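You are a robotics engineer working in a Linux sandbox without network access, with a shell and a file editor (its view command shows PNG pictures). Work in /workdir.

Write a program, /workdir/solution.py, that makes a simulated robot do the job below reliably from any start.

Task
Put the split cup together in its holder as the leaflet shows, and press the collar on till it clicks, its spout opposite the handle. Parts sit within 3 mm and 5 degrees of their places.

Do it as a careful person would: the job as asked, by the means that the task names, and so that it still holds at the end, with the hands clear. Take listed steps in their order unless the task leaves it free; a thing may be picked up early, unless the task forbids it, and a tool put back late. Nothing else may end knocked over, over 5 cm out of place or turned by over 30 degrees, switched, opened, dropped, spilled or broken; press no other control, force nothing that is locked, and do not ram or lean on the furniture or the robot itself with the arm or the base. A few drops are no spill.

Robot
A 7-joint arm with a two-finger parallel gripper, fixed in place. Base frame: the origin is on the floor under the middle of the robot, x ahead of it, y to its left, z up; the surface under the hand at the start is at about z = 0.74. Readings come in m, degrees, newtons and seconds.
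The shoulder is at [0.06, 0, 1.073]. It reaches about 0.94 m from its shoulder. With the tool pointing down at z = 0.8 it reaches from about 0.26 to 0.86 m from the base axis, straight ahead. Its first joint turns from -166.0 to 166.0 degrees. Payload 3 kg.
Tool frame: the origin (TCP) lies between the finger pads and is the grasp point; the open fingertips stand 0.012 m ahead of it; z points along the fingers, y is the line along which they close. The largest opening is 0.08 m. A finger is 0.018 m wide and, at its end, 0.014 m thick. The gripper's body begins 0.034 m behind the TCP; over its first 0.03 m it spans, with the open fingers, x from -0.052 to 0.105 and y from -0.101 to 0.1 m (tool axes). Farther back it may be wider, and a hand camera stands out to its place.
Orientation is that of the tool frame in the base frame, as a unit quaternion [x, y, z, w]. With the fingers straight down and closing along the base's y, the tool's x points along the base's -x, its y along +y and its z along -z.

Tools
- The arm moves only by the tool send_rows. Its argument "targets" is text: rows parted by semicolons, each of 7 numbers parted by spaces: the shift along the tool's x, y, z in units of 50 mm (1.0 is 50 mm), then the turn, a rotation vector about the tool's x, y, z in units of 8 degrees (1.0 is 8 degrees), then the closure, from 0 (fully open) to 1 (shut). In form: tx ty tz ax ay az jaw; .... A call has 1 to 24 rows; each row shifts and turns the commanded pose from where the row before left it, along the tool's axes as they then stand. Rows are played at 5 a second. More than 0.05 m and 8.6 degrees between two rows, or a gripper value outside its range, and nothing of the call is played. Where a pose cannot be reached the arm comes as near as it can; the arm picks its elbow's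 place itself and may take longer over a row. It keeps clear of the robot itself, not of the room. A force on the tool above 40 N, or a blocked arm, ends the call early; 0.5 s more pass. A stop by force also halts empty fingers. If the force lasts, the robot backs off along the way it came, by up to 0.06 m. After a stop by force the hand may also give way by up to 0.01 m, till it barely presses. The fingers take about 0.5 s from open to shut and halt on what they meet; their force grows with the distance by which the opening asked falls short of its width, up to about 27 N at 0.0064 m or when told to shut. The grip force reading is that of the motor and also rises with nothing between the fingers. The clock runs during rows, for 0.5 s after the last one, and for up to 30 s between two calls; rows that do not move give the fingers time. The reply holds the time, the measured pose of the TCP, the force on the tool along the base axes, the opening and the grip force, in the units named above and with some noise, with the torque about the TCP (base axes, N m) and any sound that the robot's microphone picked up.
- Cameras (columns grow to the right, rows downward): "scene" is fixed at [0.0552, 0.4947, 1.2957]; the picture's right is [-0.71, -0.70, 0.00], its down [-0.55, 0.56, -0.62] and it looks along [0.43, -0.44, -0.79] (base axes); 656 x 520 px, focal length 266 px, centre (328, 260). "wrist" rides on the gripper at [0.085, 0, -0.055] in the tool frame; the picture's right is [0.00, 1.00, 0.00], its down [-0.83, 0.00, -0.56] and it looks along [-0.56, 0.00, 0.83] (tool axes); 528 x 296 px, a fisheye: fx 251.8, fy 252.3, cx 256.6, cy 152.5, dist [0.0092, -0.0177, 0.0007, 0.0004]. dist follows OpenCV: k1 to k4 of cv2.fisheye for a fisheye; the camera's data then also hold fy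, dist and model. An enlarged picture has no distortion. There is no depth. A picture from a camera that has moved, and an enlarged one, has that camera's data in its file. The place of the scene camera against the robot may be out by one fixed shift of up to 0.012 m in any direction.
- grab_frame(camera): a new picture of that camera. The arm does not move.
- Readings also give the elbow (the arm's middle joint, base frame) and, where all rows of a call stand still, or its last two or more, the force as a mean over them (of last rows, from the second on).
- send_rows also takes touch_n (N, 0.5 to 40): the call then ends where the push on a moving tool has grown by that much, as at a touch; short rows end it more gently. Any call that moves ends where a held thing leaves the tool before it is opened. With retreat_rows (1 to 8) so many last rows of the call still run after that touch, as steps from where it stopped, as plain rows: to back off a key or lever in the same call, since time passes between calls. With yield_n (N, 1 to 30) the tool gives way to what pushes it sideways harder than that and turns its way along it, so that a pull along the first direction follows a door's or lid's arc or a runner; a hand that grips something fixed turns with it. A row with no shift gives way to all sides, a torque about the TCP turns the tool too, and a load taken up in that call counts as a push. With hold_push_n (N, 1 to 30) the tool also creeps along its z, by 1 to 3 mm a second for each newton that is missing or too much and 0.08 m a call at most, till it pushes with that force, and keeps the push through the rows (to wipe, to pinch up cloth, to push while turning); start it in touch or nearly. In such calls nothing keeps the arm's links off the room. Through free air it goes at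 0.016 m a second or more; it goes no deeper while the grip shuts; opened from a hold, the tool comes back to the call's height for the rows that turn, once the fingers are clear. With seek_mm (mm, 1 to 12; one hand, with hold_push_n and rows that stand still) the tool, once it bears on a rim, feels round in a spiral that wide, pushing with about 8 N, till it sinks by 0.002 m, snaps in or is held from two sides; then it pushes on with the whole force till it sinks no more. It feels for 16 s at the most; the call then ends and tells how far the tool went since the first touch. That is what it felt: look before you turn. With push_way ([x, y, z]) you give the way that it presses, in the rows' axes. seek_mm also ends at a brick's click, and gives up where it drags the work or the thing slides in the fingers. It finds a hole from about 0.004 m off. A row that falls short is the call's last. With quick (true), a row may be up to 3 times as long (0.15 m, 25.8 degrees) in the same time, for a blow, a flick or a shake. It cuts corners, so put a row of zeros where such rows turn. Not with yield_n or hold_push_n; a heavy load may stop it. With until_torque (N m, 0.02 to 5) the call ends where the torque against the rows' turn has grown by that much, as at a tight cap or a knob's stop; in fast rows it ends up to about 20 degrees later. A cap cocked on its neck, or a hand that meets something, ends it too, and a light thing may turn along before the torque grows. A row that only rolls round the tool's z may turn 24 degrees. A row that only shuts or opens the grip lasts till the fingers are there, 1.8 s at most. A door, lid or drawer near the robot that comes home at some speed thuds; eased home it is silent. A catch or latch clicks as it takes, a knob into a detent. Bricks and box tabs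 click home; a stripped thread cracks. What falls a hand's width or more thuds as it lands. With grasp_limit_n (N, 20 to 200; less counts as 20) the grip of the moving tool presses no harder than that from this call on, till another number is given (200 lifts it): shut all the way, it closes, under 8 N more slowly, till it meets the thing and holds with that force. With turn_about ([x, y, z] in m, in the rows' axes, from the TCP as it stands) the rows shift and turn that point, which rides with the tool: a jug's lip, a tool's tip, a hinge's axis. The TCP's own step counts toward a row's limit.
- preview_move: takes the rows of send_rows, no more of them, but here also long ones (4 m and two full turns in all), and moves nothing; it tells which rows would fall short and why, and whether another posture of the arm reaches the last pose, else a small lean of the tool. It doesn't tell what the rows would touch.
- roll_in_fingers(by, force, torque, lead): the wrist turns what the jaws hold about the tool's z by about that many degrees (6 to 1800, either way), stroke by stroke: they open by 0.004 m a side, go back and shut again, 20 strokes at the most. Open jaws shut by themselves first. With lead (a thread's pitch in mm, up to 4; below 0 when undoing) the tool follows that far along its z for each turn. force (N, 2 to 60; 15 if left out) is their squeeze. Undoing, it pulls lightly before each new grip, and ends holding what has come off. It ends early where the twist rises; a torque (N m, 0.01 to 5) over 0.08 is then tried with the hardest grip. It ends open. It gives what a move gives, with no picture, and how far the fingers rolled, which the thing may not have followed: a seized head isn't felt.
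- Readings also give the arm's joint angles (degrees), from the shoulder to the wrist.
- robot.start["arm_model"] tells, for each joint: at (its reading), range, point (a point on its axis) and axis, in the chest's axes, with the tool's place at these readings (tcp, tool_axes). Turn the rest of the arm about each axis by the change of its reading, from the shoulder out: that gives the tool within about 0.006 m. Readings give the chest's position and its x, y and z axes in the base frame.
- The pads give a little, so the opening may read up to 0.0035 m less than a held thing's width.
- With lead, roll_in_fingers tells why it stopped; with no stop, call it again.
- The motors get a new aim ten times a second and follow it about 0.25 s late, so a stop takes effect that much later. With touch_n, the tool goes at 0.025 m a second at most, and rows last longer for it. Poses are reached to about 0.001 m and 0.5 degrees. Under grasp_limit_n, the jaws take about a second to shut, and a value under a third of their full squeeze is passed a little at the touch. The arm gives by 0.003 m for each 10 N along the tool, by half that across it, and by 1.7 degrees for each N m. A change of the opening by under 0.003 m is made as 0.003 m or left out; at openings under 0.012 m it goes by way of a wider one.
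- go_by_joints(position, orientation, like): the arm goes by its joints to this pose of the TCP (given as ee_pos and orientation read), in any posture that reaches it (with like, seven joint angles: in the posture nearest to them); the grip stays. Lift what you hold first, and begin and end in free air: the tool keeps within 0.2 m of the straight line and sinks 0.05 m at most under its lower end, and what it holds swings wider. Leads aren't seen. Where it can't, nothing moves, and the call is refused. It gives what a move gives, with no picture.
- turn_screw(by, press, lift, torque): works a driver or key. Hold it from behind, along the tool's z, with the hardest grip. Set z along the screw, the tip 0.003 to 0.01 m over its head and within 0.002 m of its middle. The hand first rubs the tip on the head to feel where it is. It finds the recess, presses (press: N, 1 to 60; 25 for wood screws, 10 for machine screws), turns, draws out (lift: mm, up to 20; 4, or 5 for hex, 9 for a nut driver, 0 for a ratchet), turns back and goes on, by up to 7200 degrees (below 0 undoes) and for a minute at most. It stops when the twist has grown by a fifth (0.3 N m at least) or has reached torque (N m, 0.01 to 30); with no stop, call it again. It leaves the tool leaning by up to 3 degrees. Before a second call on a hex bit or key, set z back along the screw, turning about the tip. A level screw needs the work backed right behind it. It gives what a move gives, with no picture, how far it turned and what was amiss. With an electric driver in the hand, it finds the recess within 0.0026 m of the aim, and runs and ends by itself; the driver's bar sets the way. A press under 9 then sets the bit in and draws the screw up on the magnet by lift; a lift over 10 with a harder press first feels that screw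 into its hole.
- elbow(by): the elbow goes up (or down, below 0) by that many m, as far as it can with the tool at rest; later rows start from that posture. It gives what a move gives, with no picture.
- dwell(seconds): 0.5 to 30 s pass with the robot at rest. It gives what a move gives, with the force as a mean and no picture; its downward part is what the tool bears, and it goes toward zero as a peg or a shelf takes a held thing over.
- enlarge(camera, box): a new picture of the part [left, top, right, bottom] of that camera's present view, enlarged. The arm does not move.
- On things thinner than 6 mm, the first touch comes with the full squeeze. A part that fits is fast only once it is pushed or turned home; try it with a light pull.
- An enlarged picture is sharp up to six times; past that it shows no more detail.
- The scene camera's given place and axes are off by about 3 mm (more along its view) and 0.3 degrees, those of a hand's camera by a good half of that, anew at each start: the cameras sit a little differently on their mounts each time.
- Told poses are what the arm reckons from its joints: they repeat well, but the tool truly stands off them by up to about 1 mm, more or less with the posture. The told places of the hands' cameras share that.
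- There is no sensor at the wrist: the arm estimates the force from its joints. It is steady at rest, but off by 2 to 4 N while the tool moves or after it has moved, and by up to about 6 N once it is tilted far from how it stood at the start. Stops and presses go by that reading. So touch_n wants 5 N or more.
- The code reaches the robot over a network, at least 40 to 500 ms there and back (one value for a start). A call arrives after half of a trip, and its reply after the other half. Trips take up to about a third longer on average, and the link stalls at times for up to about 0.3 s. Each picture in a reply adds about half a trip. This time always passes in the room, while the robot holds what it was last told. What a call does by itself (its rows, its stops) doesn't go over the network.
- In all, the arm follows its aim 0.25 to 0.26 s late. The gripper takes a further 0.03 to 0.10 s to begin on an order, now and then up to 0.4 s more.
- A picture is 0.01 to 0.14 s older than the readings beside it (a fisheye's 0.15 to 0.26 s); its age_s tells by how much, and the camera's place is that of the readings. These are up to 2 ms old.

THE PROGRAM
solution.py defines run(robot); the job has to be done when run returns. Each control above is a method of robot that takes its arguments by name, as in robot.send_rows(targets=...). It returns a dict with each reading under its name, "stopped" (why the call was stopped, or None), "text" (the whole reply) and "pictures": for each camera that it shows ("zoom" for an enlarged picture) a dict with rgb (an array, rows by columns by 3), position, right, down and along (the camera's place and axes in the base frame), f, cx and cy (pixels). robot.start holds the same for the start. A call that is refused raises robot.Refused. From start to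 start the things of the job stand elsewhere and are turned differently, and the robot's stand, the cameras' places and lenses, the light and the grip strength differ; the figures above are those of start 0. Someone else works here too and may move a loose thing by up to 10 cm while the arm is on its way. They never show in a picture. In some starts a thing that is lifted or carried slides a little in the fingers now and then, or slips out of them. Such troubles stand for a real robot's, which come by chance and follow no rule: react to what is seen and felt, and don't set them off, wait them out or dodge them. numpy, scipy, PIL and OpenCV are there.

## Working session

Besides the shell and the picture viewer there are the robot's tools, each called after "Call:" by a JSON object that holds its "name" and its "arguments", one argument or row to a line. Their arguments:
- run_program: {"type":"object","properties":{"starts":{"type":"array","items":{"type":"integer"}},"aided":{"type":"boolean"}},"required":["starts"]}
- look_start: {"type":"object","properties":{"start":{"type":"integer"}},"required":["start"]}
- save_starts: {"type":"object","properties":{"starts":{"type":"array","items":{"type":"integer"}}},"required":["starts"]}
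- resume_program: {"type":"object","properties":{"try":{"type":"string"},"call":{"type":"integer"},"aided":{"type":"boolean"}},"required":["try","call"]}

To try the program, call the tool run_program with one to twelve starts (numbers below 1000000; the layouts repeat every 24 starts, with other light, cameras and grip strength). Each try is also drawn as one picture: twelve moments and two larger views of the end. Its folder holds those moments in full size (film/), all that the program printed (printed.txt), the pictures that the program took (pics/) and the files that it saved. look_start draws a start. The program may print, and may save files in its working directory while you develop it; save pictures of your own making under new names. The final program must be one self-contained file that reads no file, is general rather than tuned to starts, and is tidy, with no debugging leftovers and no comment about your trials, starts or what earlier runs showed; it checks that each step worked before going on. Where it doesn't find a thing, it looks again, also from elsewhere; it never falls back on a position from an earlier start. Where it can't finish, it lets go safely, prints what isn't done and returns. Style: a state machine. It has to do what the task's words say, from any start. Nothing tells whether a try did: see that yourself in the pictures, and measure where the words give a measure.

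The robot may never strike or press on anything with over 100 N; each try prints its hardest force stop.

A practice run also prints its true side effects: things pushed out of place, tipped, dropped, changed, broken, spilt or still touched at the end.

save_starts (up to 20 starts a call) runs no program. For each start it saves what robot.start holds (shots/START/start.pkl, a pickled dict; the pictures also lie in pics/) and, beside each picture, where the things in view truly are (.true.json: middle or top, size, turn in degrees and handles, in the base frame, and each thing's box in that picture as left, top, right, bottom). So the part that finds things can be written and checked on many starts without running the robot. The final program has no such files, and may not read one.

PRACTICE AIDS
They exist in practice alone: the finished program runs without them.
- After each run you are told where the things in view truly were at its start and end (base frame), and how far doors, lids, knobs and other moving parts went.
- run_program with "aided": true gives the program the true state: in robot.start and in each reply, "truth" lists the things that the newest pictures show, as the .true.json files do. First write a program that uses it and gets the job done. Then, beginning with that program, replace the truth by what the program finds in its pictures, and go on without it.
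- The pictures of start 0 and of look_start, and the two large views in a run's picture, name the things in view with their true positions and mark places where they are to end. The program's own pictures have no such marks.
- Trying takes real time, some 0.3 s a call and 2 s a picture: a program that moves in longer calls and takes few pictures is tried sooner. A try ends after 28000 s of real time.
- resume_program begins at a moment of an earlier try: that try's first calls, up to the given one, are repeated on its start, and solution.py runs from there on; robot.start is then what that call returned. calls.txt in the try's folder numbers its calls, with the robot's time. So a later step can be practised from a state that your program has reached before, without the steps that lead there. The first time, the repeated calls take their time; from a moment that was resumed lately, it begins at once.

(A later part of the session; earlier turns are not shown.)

View /workdir/tmp/a.png

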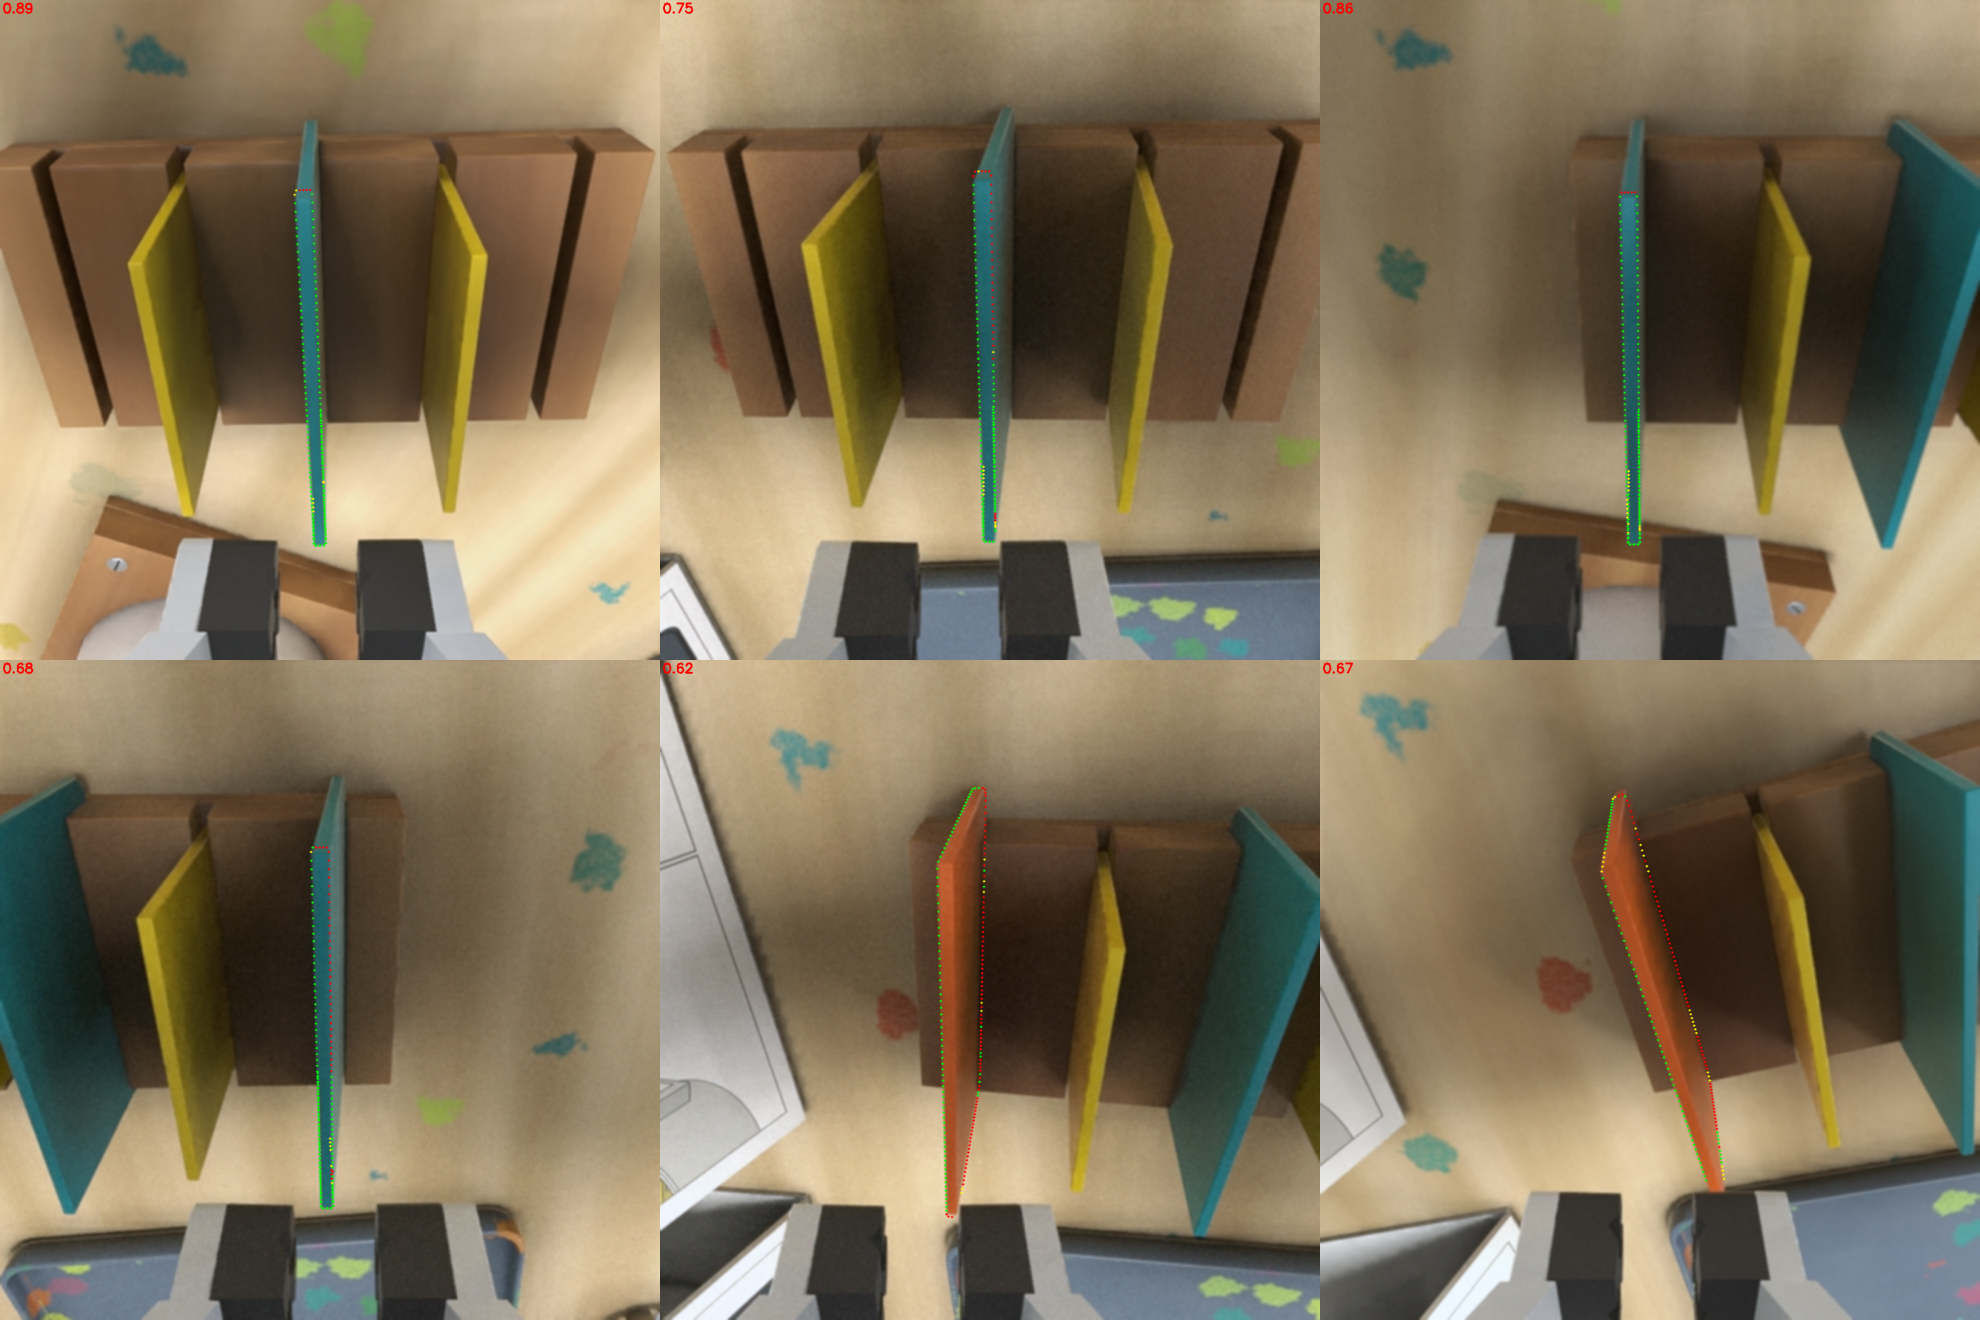

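Call:
{"name": "run_program", "arguments": {
  "starts": [20,122,123,124,125,126,127,128,129,130,131,132]
}}

```text
start 20: the program ran to its end; ended at 345 s after 203 calls; force stops 0; side effects: none; picture: runs/036_start20/film.png
truly, at the start (base frame, m): short divider middle [-0.006, 0.709, 0.775], turned 6.0 degrees; medium divider middle [0.005, 0.613, 0.775], turned 6.0 degrees; long divider middle [-0.01, 0.741, 0.775], turned 6.0 degrees; medium divider middle [-0.003, 0.677, 0.775], turned 6.0 degrees; short divider middle [0.001, 0.645, 0.775], turned 6.0 degrees; slide-in handle middle [0.183, 0.516, 0.756], turned 23.0 degrees; spout collar middle [0.323, 0.69, 0.752], turned 166.0 degrees; split cup body middle [0.159, 0.687, 0.777], turned 0.0 degrees
truly, at the end (base frame, m): short divider middle [0.156, 0.721, 0.779], turned 180.0 degrees; medium divider middle [0.156, 0.704, 0.779], turned -180.0 degrees; long divider middle [0.156, 0.688, 0.779], turned 180.0 degrees; medium divider middle [0.156, 0.671, 0.779], turned 180.0 degrees; short divider middle [0.155, 0.654, 0.779], turned 180.0 degrees; slide-in handle middle [0.232, 0.688, 0.782], turned 0.0 degrees; spout collar middle [0.151, 0.688, 0.812], turned 0.0 degrees; split cup body middle [0.159, 0.687, 0.777], turned 0.0 degrees; slotted block middle [-0.003, 0.678, 0.751], turned 6.0 degrees; split cup leaflet middle [0.172, 0.963, 0.873], turned 14.0 degrees
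Done: the dividers and the handle are in their seats, and the collar has clicked. END t345 calls 203

start 122: the program ran to its end; ended at 336 s after 199 calls; force stops 0; side effects: none; picture: runs/036_start122/film.png
truly, at the start (base frame, m): short divider middle [0.521, 0.583, 0.775], turned -17.0 degrees; medium divider middle [0.492, 0.491, 0.775], turned -17.0 degrees; long divider middle [0.53, 0.613, 0.775], turned -17.0 degrees; medium divider middle [0.511, 0.552, 0.775], turned -17.0 degrees; short divider middle [0.502, 0.522, 0.775], turned -17.0 degrees; slide-in handle middle [0.617, 0.28, 0.756], turned 173.0 degrees; spout collar middle [0.788, 0.325, 0.752], turned -160.0 degrees; split cup body middle [0.669, 0.444, 0.777], turned -45.0 degrees
truly, at the end (base frame, m): short divider middle [0.643, 0.422, 0.779], turned 135.0 degrees; medium divider middle [0.678, 0.459, 0.779], turned 135.0 degrees; long divider middle [0.667, 0.447, 0.779], turned 135.0 degrees; medium divider middle [0.655, 0.434, 0.779], turned 135.0 degrees; short divider middle [0.69, 0.471, 0.779], turned 135.0 degrees; slide-in handle middle [0.721, 0.393, 0.782], turned -45.0 degrees; spout collar middle [0.664, 0.45, 0.812], turned -45.0 degrees; split cup body middle [0.669, 0.444, 0.777], turned -45.0 degrees; slotted block middle [0.511, 0.552, 0.751], turned -17.0 degrees; split cup leaflet middle [0.852, 0.645, 0.873], turned -62.0 degrees
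Done: the dividers and the handle are in their seats, and the collar has clicked. END t336 calls 199

start 123: the program ran to its end; ended at 286 s after 190 calls; force stops 0; side effects: none; picture: runs/036_start123/film.png
truly, at the start (base frame, m): short divider middle [0.44, 0.585, 0.775], turned -22.0 degrees; medium divider middle [0.403, 0.497, 0.775], turned -22.0 degrees; long divider middle [0.452, 0.615, 0.775], turned -22.0 degrees; medium divider middle [0.428, 0.556, 0.775], turned -22.0 degrees; short divider middle [0.415, 0.526, 0.775], turned -22.0 degrees; slide-in handle middle [0.516, 0.192, 0.756], turned -122.0 degrees; spout collar middle [0.707, 0.307, 0.752], turned -117.0 degrees; split cup body middle [0.563, 0.409, 0.777], turned -45.0 degrees; slotted block middle [0.428, 0.556, 0.751], turned -22.0 degrees
truly, at the end (base frame, m): short divider middle [0.584, 0.436, 0.779], turned 136.0 degrees; medium divider middle [0.572, 0.424, 0.779], turned 136.0 degrees; long divider middle [0.56, 0.412, 0.779], turned 136.0 degrees; medium divider middle [0.549, 0.4, 0.779], turned 136.0 degrees; short divider middle [0.536, 0.388, 0.779], turned 136.0 degrees; slide-in handle middle [0.615, 0.359, 0.782], turned -44.0 degrees; spout collar middle [0.557, 0.415, 0.812], turned -44.0 degrees; split cup body middle [0.563, 0.409, 0.777], turned -44.0 degrees; split cup leaflet middle [0.713, 0.599, 0.873], turned -41.0 degrees; slotted block middle [0.428, 0.557, 0.751], turned -22.0 degrees
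Done: the dividers and the handle are in their seats, and the collar has clicked. END t286 calls 190

start 124: the program ran to its end; ended at 326 s after 173 calls; force stops 0; side effects: none; picture: runs/036_start124/film.png
truly, at the start (base frame, m): short divider middle [0.024, 0.758, 0.775], turned 1.0 degrees; medium divider middle [0.026, 0.662, 0.775], turned 1.0 degrees; long divider middle [0.024, 0.79, 0.775], turned 1.0 degrees; medium divider middle [0.025, 0.726, 0.775], turned 1.0 degrees; short divider middle [0.025, 0.694, 0.775], turned 1.0 degrees; slide-in handle middle [0.106, 0.517, 0.756], turned -70.0 degrees; spout collar middle [0.226, 0.536, 0.752], turned -2.0 degrees; slotted block middle [0.025, 0.726, 0.751], turned 1.0 degrees; pouring strainer middle [-0.195, 0.527, 0.757], turned 0.0 degrees; split cup body middle [0.209, 0.687, 0.777], turned 0.0 degrees; drip tray middle [-0.195, 0.702, 0.747], turned 0.0 degrees
truly, at the end (base frame, m): short divider middle [0.024, 0.758, 0.775], turned 1.0 degrees; medium divider middle [0.107, 0.683, 0.741], turned 93.0 degrees; long divider middle [0.205, 0.688, 0.779], turned 180.0 degrees; medium divider middle [0.205, 0.704, 0.779], turned 180.0 degrees; short divider middle [0.025, 0.694, 0.775], turned 1.0 degrees; slide-in handle middle [0.106, 0.517, 0.756], turned -70.0 degrees; spout collar middle [0.226, 0.536, 0.752], turned -2.0 degrees; split cup body middle [0.209, 0.688, 0.777], turned 0.0 degrees; slotted block middle [0.025, 0.726, 0.751], turned 1.0 degrees; split cup leaflet middle [0.189, 0.959, 0.873], turned 8.0 degrees
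Not done: medium divider, medium divider, short divider, short divider, handle, collar END t325 calls 173

start 125: the program ran to its end; ended at 342 s after 217 calls; force stops 0; side effects: none; picture: runs/036_start125/film.png
truly, at the start (base frame, m): short divider middle [0.003, 0.524, 0.775], turned 0.0 degrees; medium divider middle [0.003, 0.428, 0.775], turned 0.0 degrees; long divider middle [0.003, 0.556, 0.775], turned 0.0 degrees; medium divider middle [0.003, 0.492, 0.775], turned 0.0 degrees; short divider middle [0.003, 0.46, 0.775], turned 0.0 degrees; slide-in handle middle [0.198, 0.479, 0.756], turned 177.0 degrees; spout collar middle [0.359, 0.595, 0.752], turned 44.0 degrees
truly, at the end (base frame, m): short divider middle [0.155, 0.621, 0.779], turned 180.0 degrees; medium divider middle [0.154, 0.604, 0.779], turned 0.0 degrees; long divider middle [0.155, 0.587, 0.779], turned 180.0 degrees; medium divider middle [0.156, 0.571, 0.779], turned 180.0 degrees; short divider middle [0.155, 0.553, 0.779], turned 0.0 degrees; slide-in handle middle [0.232, 0.587, 0.782], turned 0.0 degrees; spout collar middle [0.151, 0.588, 0.812], turned -1.0 degrees; split cup body middle [0.159, 0.588, 0.777], turned 0.0 degrees; slotted block middle [0.003, 0.492, 0.751], turned 0.0 degrees; split cup leaflet middle [0.158, 0.872, 0.873], turned -9.0 degrees
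Done: the dividers and the handle are in their seats, and the collar has clicked. END t342 calls 217

start 126: the program ran to its end; ended at 313 s after 202 calls; force stops 0; side effects: none; picture: runs/036_start126/film.png
truly, at the start (base frame, m): short divider middle [0.499, 0.544, 0.775], turned -38.0 degrees; medium divider middle [0.439, 0.469, 0.775], turned -38.0 degrees; long divider middle [0.519, 0.569, 0.775], turned -38.0 degrees; medium divider middle [0.479, 0.519, 0.775], turned -38.0 degrees; short divider middle [0.459, 0.494, 0.775], turned -38.0 degrees; slide-in handle middle [0.738, 0.199, 0.756], turned -117.0 degrees; spout collar middle [0.801, 0.319, 0.752], turned -158.0 degrees
truly, at the end (base frame, m): short divider middle [0.643, 0.423, 0.779], turned 136.0 degrees; medium divider middle [0.679, 0.459, 0.779], turned 136.0 degrees; long divider middle [0.666, 0.448, 0.779], turned 136.0 degrees; medium divider middle [0.655, 0.435, 0.779], turned 136.0 degrees; short divider middle [0.69, 0.471, 0.779], turned 136.0 degrees; slide-in handle middle [0.722, 0.394, 0.782], turned -44.0 degrees; spout collar middle [0.664, 0.45, 0.812], turned -44.0 degrees; split cup body middle [0.669, 0.444, 0.777], turned -44.0 degrees; slotted block middle [0.48, 0.52, 0.751], turned -38.0 degrees; split cup leaflet middle [0.867, 0.635, 0.873], turned -45.0 degrees
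Done: the dividers and the handle are in their seats, and the collar has clicked. END t313 calls 202

start 127: the program ran to its end; ended at 316 s after 186 calls; force stops 0; side effects: none; picture: runs/036_start127/film.png
truly, at the start (base frame, m): short divider middle [0.466, 0.462, 0.775], turned -80.0 degrees; medium divider middle [0.372, 0.445, 0.775], turned -80.0 degrees; long divider middle [0.498, 0.468, 0.775], turned -80.0 degrees; medium divider middle [0.435, 0.457, 0.775], turned -80.0 degrees; short divider middle [0.403, 0.451, 0.775], turned -80.0 degrees; slide-in handle middle [0.419, 0.151, 0.756], turned -106.0 degrees; spout collar middle [0.586, 0.122, 0.752], turned 61.0 degrees; slotted block middle [0.435, 0.457, 0.751], turned -80.0 degrees; split cup body middle [0.528, 0.302, 0.777], turned -45.0 degrees; pouring strainer middle [0.129, 0.475, 0.757], turned -45.0 degrees; drip tray middle [0.252, 0.599, 0.747], turned -45.0 degrees
truly, at the end (base frame, m): short divider middle [0.501, 0.281, 0.779], turned -45.0 degrees; medium divider middle [0.537, 0.317, 0.779], turned -45.0 degrees; long divider middle [0.524, 0.306, 0.779], turned -45.0 degrees; medium divider middle [0.513, 0.294, 0.779], turned -45.0 degrees; short divider middle [0.549, 0.33, 0.779], turned -45.0 degrees; slide-in handle middle [0.579, 0.251, 0.782], turned -45.0 degrees; spout collar middle [0.522, 0.309, 0.812], turned -44.0 degrees; split cup body middle [0.528, 0.303, 0.777], turned -45.0 degrees; slotted block middle [0.439, 0.457, 0.751], turned -80.0 degrees; split cup leaflet middle [0.713, 0.512, 0.873], turned -54.0 degrees
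Done: the dividers and the handle are in their seats, and the collar has clicked. END t316 calls 186

start 128: the program ran to its end; ended at 315 s after 200 calls; force stops 0; side effects: none; picture: runs/036_start128/film.png
truly, at the start (base frame, m): short divider middle [-0.009, 0.803, 0.775], turned -4.0 degrees; medium divider middle [-0.017, 0.707, 0.775], turned -4.0 degrees; long divider middle [-0.007, 0.835, 0.775], turned -4.0 degrees; medium divider middle [-0.012, 0.771, 0.775], turned -4.0 degrees; short divider middle [-0.014, 0.739, 0.775], turned -4.0 degrees; slide-in handle middle [0.35, 0.597, 0.756], turned -129.0 degrees; spout collar middle [0.34, 0.723, 0.752], turned -3.0 degrees
truly, at the end (base frame, m): short divider middle [0.155, 0.772, 0.779], turned 0.0 degrees; medium divider middle [0.155, 0.755, 0.779], turned 0.0 degrees; long divider middle [0.155, 0.738, 0.779], turned 0.0 degrees; medium divider middle [0.156, 0.721, 0.779], turned 0.0 degrees; short divider middle [0.155, 0.704, 0.779], turned 0.0 degrees; slide-in handle middle [0.232, 0.738, 0.782], turned 0.0 degrees; spout collar middle [0.151, 0.738, 0.812], turned 0.0 degrees; split cup body middle [0.159, 0.738, 0.777], turned 0.0 degrees; slotted block middle [-0.011, 0.777, 0.751], turned -5.0 degrees; split cup leaflet middle [0.13, 1.007, 0.873], turned 1.0 degrees
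Done: the dividers and the handle are in their seats, and the collar has clicked. END t315 calls 200

start 129: the program ran to its end; ended at 306 s after 193 calls; force stops 0; side effects: none; picture: runs/036_start129/film.png
truly, at the start (base frame, m): short divider middle [0.549, 0.559, 0.775], turned -80.0 degrees; medium divider middle [0.454, 0.542, 0.775], turned -80.0 degrees; long divider middle [0.58, 0.564, 0.775], turned -80.0 degrees; medium divider middle [0.517, 0.553, 0.775], turned -80.0 degrees; short divider middle [0.486, 0.548, 0.775], turned -80.0 degrees; slide-in handle middle [0.495, 0.366, 0.756], turned 91.0 degrees; spout collar middle [0.663, 0.202, 0.752], turned -26.0 degrees; split cup body middle [0.634, 0.409, 0.777], turned -45.0 degrees
truly, at the end (base frame, m): short divider middle [0.607, 0.387, 0.779], turned -45.0 degrees; medium divider middle [0.643, 0.424, 0.779], turned -45.0 degrees; long divider middle [0.631, 0.412, 0.779], turned -45.0 degrees; medium divider middle [0.62, 0.4, 0.779], turned -45.0 degrees; short divider middle [0.656, 0.435, 0.779], turned -45.0 degrees; slide-in handle middle [0.686, 0.358, 0.782], turned -45.0 degrees; spout collar middle [0.628, 0.415, 0.812], turned -45.0 degrees; split cup body middle [0.634, 0.409, 0.777], turned -45.0 degrees; slotted block middle [0.519, 0.553, 0.751], turned -80.0 degrees; split cup leaflet middle [0.83, 0.575, 0.873], turned -35.0 degrees
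Done: the dividers and the handle are in their seats, and the collar has clicked. END t306 calls 193

start 130: the program ran to its end; ended at 370 s after 212 calls; force stops 0; side effects: none; picture: runs/036_start130/film.png
truly, at the start (base frame, m): short divider middle [0.091, 0.677, 0.775], turned 3.0 degrees; medium divider middle [0.096, 0.581, 0.775], turned 3.0 degrees; long divider middle [0.09, 0.709, 0.775], turned 3.0 degrees; medium divider middle [0.093, 0.645, 0.775], turned 3.0 degrees; short divider middle [0.094, 0.613, 0.775], turned 3.0 degrees; slide-in handle middle [0.404, 0.606, 0.756], turned -99.0 degrees; spout collar middle [0.436, 0.707, 0.752], turned 180.0 degrees; pouring strainer middle [-0.145, 0.577, 0.757], turned 0.0 degrees
truly, at the end (base frame, m): short divider middle [0.255, 0.704, 0.779], turned -179.0 degrees; medium divider middle [0.255, 0.754, 0.779], turned -179.0 degrees; long divider middle [0.255, 0.737, 0.779], turned -179.0 degrees; medium divider middle [0.256, 0.721, 0.779], turned -179.0 degrees; short divider middle [0.254, 0.772, 0.779], turned -179.0 degrees; slide-in handle middle [0.332, 0.739, 0.782], turned 1.0 degrees; spout collar middle [0.251, 0.737, 0.812], turned 0.0 degrees; split cup body middle [0.259, 0.737, 0.777], turned 1.0 degrees; split cup leaflet middle [0.225, 0.955, 0.873], turned 12.0 degrees; slotted block middle [0.093, 0.644, 0.751], turned 3.0 degrees
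Done: the dividers and the handle are in their seats, and the collar has clicked. END t370 calls 212

start 131: the program ran to its end; ended at 362 s after 211 calls; force stops 0; side effects: none; picture: runs/036_start131/film.png
truly, at the start (base frame, m): short divider middle [0.345, 0.526, 0.775], turned -10.0 degrees; medium divider middle [0.329, 0.431, 0.775], turned -10.0 degrees; long divider middle [0.351, 0.557, 0.775], turned -10.0 degrees; medium divider middle [0.34, 0.494, 0.775], turned -10.0 degrees; short divider middle [0.335, 0.463, 0.775], turned -10.0 degrees; slide-in handle middle [0.571, 0.271, 0.756], turned -83.0 degrees; spout collar middle [0.688, 0.353, 0.752], turned 135.0 degrees; pouring strainer middle [0.129, 0.617, 0.757], turned -45.0 degrees; slotted block middle [0.34, 0.494, 0.751], turned -10.0 degrees
truly, at the end (base frame, m): short divider middle [0.501, 0.423, 0.779], turned 135.0 degrees; medium divider middle [0.537, 0.46, 0.779], turned 135.0 degrees; long divider middle [0.525, 0.448, 0.779], turned 135.0 degrees; medium divider middle [0.513, 0.435, 0.779], turned 135.0 degrees; short divider middle [0.549, 0.471, 0.779], turned 135.0 degrees; slide-in handle middle [0.579, 0.393, 0.782], turned -45.0 degrees; spout collar middle [0.522, 0.45, 0.812], turned -46.0 degrees; split cup body middle [0.528, 0.444, 0.777], turned -45.0 degrees; slotted block middle [0.34, 0.494, 0.751], turned -9.0 degrees; split cup leaflet middle [0.75, 0.63, 0.873], turned -55.0 degrees
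Done: the dividers and the handle are in their seats, and the collar has clicked. END t362 calls 211

start 132: the program ran to its end; ended at 324 s after 208 calls; force stops 0; side effects: none; picture: runs/036_start132/film.png
truly, at the start (base frame, m): short divider middle [0.118, 0.65, 0.775], turned 2.0 degrees; medium divider middle [0.121, 0.554, 0.775], turned 2.0 degrees; long divider middle [0.117, 0.682, 0.775], turned 2.0 degrees; medium divider middle [0.119, 0.618, 0.775], turned 2.0 degrees; short divider middle [0.12, 0.586, 0.775], turned 2.0 degrees; slide-in handle middle [0.285, 0.488, 0.756], turned 20.0 degrees; spout collar middle [0.442, 0.605, 0.752], turned -4.0 degrees
truly, at the end (base frame, m): short divider middle [0.254, 0.672, 0.779], turned 180.0 degrees; medium divider middle [0.255, 0.655, 0.779], turned 180.0 degrees; long divider middle [0.255, 0.637, 0.779], turned 180.0 degrees; medium divider middle [0.254, 0.62, 0.779], turned 180.0 degrees; short divider middle [0.254, 0.604, 0.779], turned 180.0 degrees; slide-in handle middle [0.331, 0.638, 0.782], turned 0.0 degrees; spout collar middle [0.251, 0.638, 0.812], turned -1.0 degrees; split cup body middle [0.259, 0.638, 0.777], turned 0.0 degrees; slotted block middle [0.119, 0.618, 0.751], turned 2.0 degrees; split cup leaflet middle [0.224, 0.909, 0.873], turned 13.0 degrees
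Done: the dividers and the handle are in their seats, and the collar has clicked. END t324 calls 208
```

```bash
cd /workdir; python3 dev/sum.py 036; grep -n "" runs/036_start124/out.txt | sed -n 40,150p
```

```text
20 OK t345 
122 OK t336 
123 OK t286  | sho/grasp#88 sup 0.53
124 FAIL Not done: medium divider, medium divider, short divider, short divider, handle,  t325  lon:sG.fagfagfaglAI. med:faglAR.faglAI.H.H.H.H.H.H.H.H.H.H.H.H.H.H.HX | lon/grasp#20 touch [0.4, 1.0, -16.5] [1.5, -3.0, 0.1] | lon/grasp#30 touch [0.2, -0.7, -11.7] [0.3, 0.2, 0.6] | med/align#71 HEARD thud [-1.5, -2.8, 1.9] | med/align#71 STOP stopped in row 16: the held thing left the tool; the commanded po
125 OK t342  han:faglBfaglAI. | han/lift#143 slid -4.6
126 OK t313  | han/lift#145 slid -11.6 | han/align#148 slid -14.6
127 OK t316  | sho/grasp#113 sup 0.53
128 OK t315  | lon/grasp#19 sup 0.53 | lon/lift#23 slid -2.6
129 OK t306 
130 OK t370  | han/lift#153 sup 0.37
131 OK t362  col:faglR.faglAI.P. | med/lift#46 slid -11.7 | med/lift#70 slid -13.3 | col/lift#171 STOP stopped in row 4: the held thing left the tool; the commanded pos
132 OK t324  han:fagfaglAI.
40:   sight upright [25.0, 662.0, 776.0] 1.0 0.85
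41:   grip [0.0, 0.0, 40.0] 180.0 lean 0.2
42:grasp medium divider #64 t113
43:   hold [-1.0, 0.0, 0.2, -0.0, 0.1, 0.0] w 0.0026 sup 0.79 ov 30.2
44:lift medium divider #68 t121
45:   hold [-1.0, -0.0, 0.2, -0.0, 0.1, -0.0] w 0.0026 sup 0.89 ov 30.2
46:align medium divider #71 t125
47:   HEARD thud [-1.5, -2.8, 1.9]
48:   STOP stopped in row 16: the held thing left the tool; the commanded pose is now the measured one [0.1334, 0.6869, 0.8829] [-1.5, -2.8, 1.9]
49:recover medium divider #72 t130
50:inspect medium divider #73 t131
51:   cup [205.4, 686.2] -0.36 mount [-0.3, -0.1, 2.2]
52:find medium divider #75 t134
53:   sight upright [23.0, 730.0, 783.0] 178.0 0.69
54:approach medium divider #77 t139
55:   sight upright [25.0, 726.0, 776.0] -179.0 0.7
56:   grip [0.0, 0.0, 40.0] 180.0 lean 0.3
57:grasp medium divider #79 t143
58:   hold [-0.4, -0.0, -0.1, -0.0, 0.1, 0.0] w 0.0026 sup 0.81 ov 29.9
59:lift medium divider #83 t151
60:   hold [-0.4, -0.0, -0.3, -0.0, 0.1, -0.0] w 0.0026 sup 0.73 ov 29.7
61:align medium divider #86 t154
62:   hold [-0.4, -0.0, -0.0, -0.0, 0.1, -0.0] w 0.0026 sup 0.94 ov 30.0
63:insert medium divider #90 t162
64:   mouth [-0.4, 0.1, 2.6]  [0.1, -0.0, 0.0]
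65:   mouth [0.0, -0.3, -26.4]  [0.1, -0.0, 0.0]
66:inspect medium divider #96 t174
67:   cup [205.2, 685.9] -0.27 mount [-0.3, -0.1, 2.2]
68:push_home medium divider #99 t176
69:   touch [0.1, -0.4, -7.7] [-0.3, -1.8, 0.3]
70:inspect medium divider #102 t185
71:   cup [205.3, 686.5] -0.35 mount [-0.3, -0.1, 2.2]
72:push_home medium divider #104 t186
73:   touch [-0.3, -0.9, -7.6] [-1.0, -2.6, 3.2]
74:inspect medium divider #107 t195
75:   cup [205.1, 686.8] -0.31 mount [-0.3, -0.1, 2.2]
76:push_home medium divider #109 t196
77:   touch [-0.0, -0.8, -7.7] [-0.2, -1.9, 3.0]
78:inspect medium divider #112 t205
79:   cup [205.3, 687.2] -0.36 mount [-0.3, -0.1, 2.2]
80:push_home medium divider #114 t206
81:   touch [0.2, -0.8, -7.7] [0.1, -1.8, 1.1]
82:inspect medium divider #117 t215
83:   cup [205.5, 687.2] -0.36 mount [-0.3, -0.1, 2.2]
84:push_home medium divider #119 t216
85:   touch [-0.1, -1.2, -7.8] [0.1, -1.8, 2.2]
86:inspect medium divider #122 t225
87:   cup [205.3, 687.1] -0.36 mount [-0.3, -0.1, 2.2]
88:push_home medium divider #124 t226
89:   touch [0.2, -0.4, -7.7] [0.4, -1.5, 0.8]
90:inspect medium divider #127 t234
91:   cup [205.3, 687.2] -0.38 mount [-0.3, -0.1, 2.2]
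92:push_home medium divider #129 t236
93:   touch [-0.5, -1.3, -7.6] [0.3, -2.5, 1.4]
94:inspect medium divider #132 t244
95:   cup [205.2, 687.4] -0.37 mount [-0.3, -0.1, 2.2]
96:push_home medium divider #134 t246
97:   touch [0.9, -0.5, -7.6] [-0.1, -1.4, 0.8]
98:inspect medium divider #137 t254
99:   cup [205.0, 687.2] -0.38 mount [-0.3, -0.1, 2.2]
100:push_home medium divider #139 t256
101:   touch [0.5, -1.2, -7.8] [-0.5, -0.3, 1.4]
102:inspect medium divider #142 t264
103:   cup [205.1, 687.2] -0.41 mount [-0.3, -0.1, 2.2]
104:push_home medium divider #144 t266
105:   touch [0.2, -0.7, -7.6] [0.9, -1.9, 1.4]
106:inspect medium divider #147 t274
107:   cup [205.1, 687.3] -0.41 mount [-0.3, -0.1, 2.2]
108:push_home medium divider #149 t276
109:   touch [-0.3, -1.1, -7.7] [-1.5, -0.4, 0.0]
110:inspect medium divider #152 t284
111:   cup [205.2, 687.4] -0.4 mount [-0.3, -0.1, 2.2]
112:push_home medium divider #154 t286
113:   touch [0.3, -0.6, -7.7] [-0.1, -1.9, 2.8]
114:inspect medium divider #157 t294
115:   cup [205.4, 687.4] -0.41 mount [-0.3, -0.1, 2.2]
116:push_home medium divider #159 t295
117:   touch [0.0, -0.8, -7.8] [0.0, -1.6, 1.3]
118:inspect medium divider #162 t304
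119:   cup [205.2, 687.7] -0.38 mount [-0.3, -0.1, 2.2]
120:push_home medium divider #164 t305
121:   touch [-0.1, -1.0, -7.8] [-0.9, -2.0, 1.3]
122:inspect medium divider #167 t314
123:   cup [205.4, 687.3] -0.39 mount [-0.3, -0.1, 2.2]
124:push_home medium divider #169 t315
125:   touch [0.1, -0.7, -7.7] [0.3, -2.0, 2.4]
126:give_up medium divider #172 t324
127:Not done: medium divider, medium divider, short divider, short divider, handle, collar
128:END t325 calls 173
```

View /workdir/runs/036_start124/film.png

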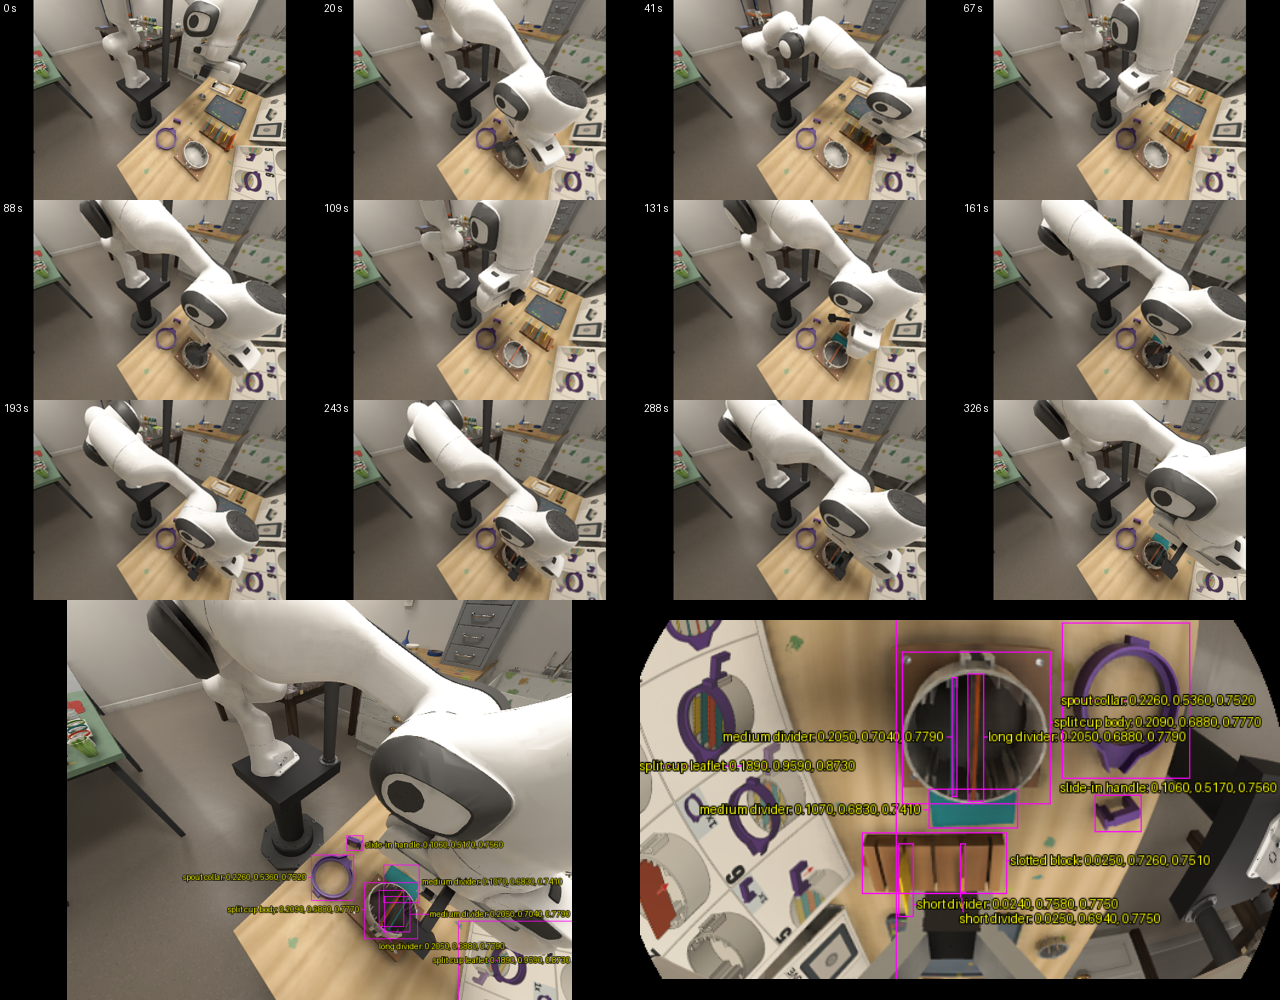

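```bash
cd /workdir; cat dev/sum.py | head -40; for f in runs/*/out.txt; do if grep -q "OFF DROP" $f; then continue; fi; awk -v f=$f '/^[a-z]/{st=$0} /left the tool/{print f, "|", st, "|", $5, $0 ~ /x/ ? "" : ""} /^recover/{print f,"   ->",$0}' $f; done; ls runs/*/out.txt | wc -l
```

```text
import sys,glob,re,collections
# python3 dev/sum.py 017 : anomalies of each run of a batch
for run in sorted(glob.glob('/workdir/runs/%s_*'%sys.argv[1]),key=lambda r:int(r.split('start')[-1])):
    try: L=open(run+'/out.txt').read().splitlines()
    except OSError: print(run,'no out'); continue
    seq=collections.OrderedDict(); notes=[]; state=''; part=''; lows=[]
    for l in L:
        m=re.match(r'(\w+) (.*)#(\d+) t',l)
        if m:
            state,part,n=m.group(1),m.group(2).strip(),m.group(3)
            seq.setdefault(part,[]).append(state); continue
        s=l.strip(); tag='%s/%s#%s '%(part[:3],state,n)
        if s.startswith(('STOP','OFF','REFUSED')) or (s.startswith('HEARD') and 'snap' not in s) or (s.startswith('touch') and state not in('press','put_back','push_home')): notes.append(tag+s[:70])
        if s.startswith('hold'):
            v=eval(s[5:s.index(']')+1]); sup=float(s.split('sup')[1].split()[0])
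            if v[2]<-2.5 and not (notes and 'slid' in notes[-1] and abs(float(notes[-1].split()[-1])-v[2])<1.5 and part[:3]==notes[-1][:3]): notes.append(tag+'slid %.1f'%v[2])
            if sup<.55: notes.append(tag+'sup %.2f'%sup)
        if s.startswith('mouth') and 'touch' in s:
            v=eval(s[6:s.index(']')+1])
            if -v[2]<{'h':30,'c':4}.get(part[0],12): notes.append(tag+'jam %s'%v)
    ab=dict(find='f',approach='a',grasp='g',lift='l',align='A',insert='I',inspect='.',put_back='B',push_home='H',press='P',recover='R',give_up='X',survey='s',get_ready='',gauge='G',finish='',right_up='U')
    norm={'lon':'sG.faglAI.','med':'faglAI.'*2,'sho':'faglAI.'*2,'han':'faglAI.','col':'faglAI.P.','':''}
    odd=['%s:%s'%(p[:3],q) for p,q in((p,''.join(ab.get(x,'?') for x in q)) for p,q in seq.items()) if q!=norm[p[:3]]]
    print(run.split('start')[-1],'OK' if any(l.startswith('Done') for l in L) else 'FAIL '+L[-2][:80],L[-1][4:9],*odd,*['| '+n for n in notes[:int(sys.argv[2]) if len(sys.argv)>2 else 8]])
runs/012_start1/out.txt |  | row 
runs/014_start15/out.txt |  | row 
runs/015_start22/out.txt |  | row 
runs/024_start36/out.txt | align handle #148 t233 | 3: 
runs/024_start36/out.txt    -> recover handle #149 t235
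runs/026_start111/out.txt | insert long divider #30 t46 | 9: 
runs/026_start111/out.txt    -> recover long divider #33 t52
runs/026_start115/out.txt | insert medium divider #54 t82 | 8: 
runs/026_start115/out.txt    -> recover medium divider #57 t88
runs/026_start116/out.txt    -> recover long divider #2 t2
runs/026_start116/out.txt    -> recover long divider #3 t6
runs/026_start116/out.txt    -> recover long divider #4 t7
runs/026_start116/out.txt    -> recover long divider #7 t12
runs/026_start116/out.txt    -> recover long divider #10 t16
runs/026_start116/out.txt    -> recover long divider #13 t19
runs/026_start116/out.txt    -> recover long divider #16 t24
runs/026_start116/out.txt    -> recover long divider #17 t25
runs/031_start77/out.txt    -> recover long divider #9 t22
runs/036_start124/out.txt | align medium divider #71 t125 | 16: 
runs/036_start124/out.txt    -> recover medium divider #72 t130
runs/036_start131/out.txt | lift collar #171 t289 | 4: 
runs/036_start131/out.txt    -> recover collar #173 t293
121
```

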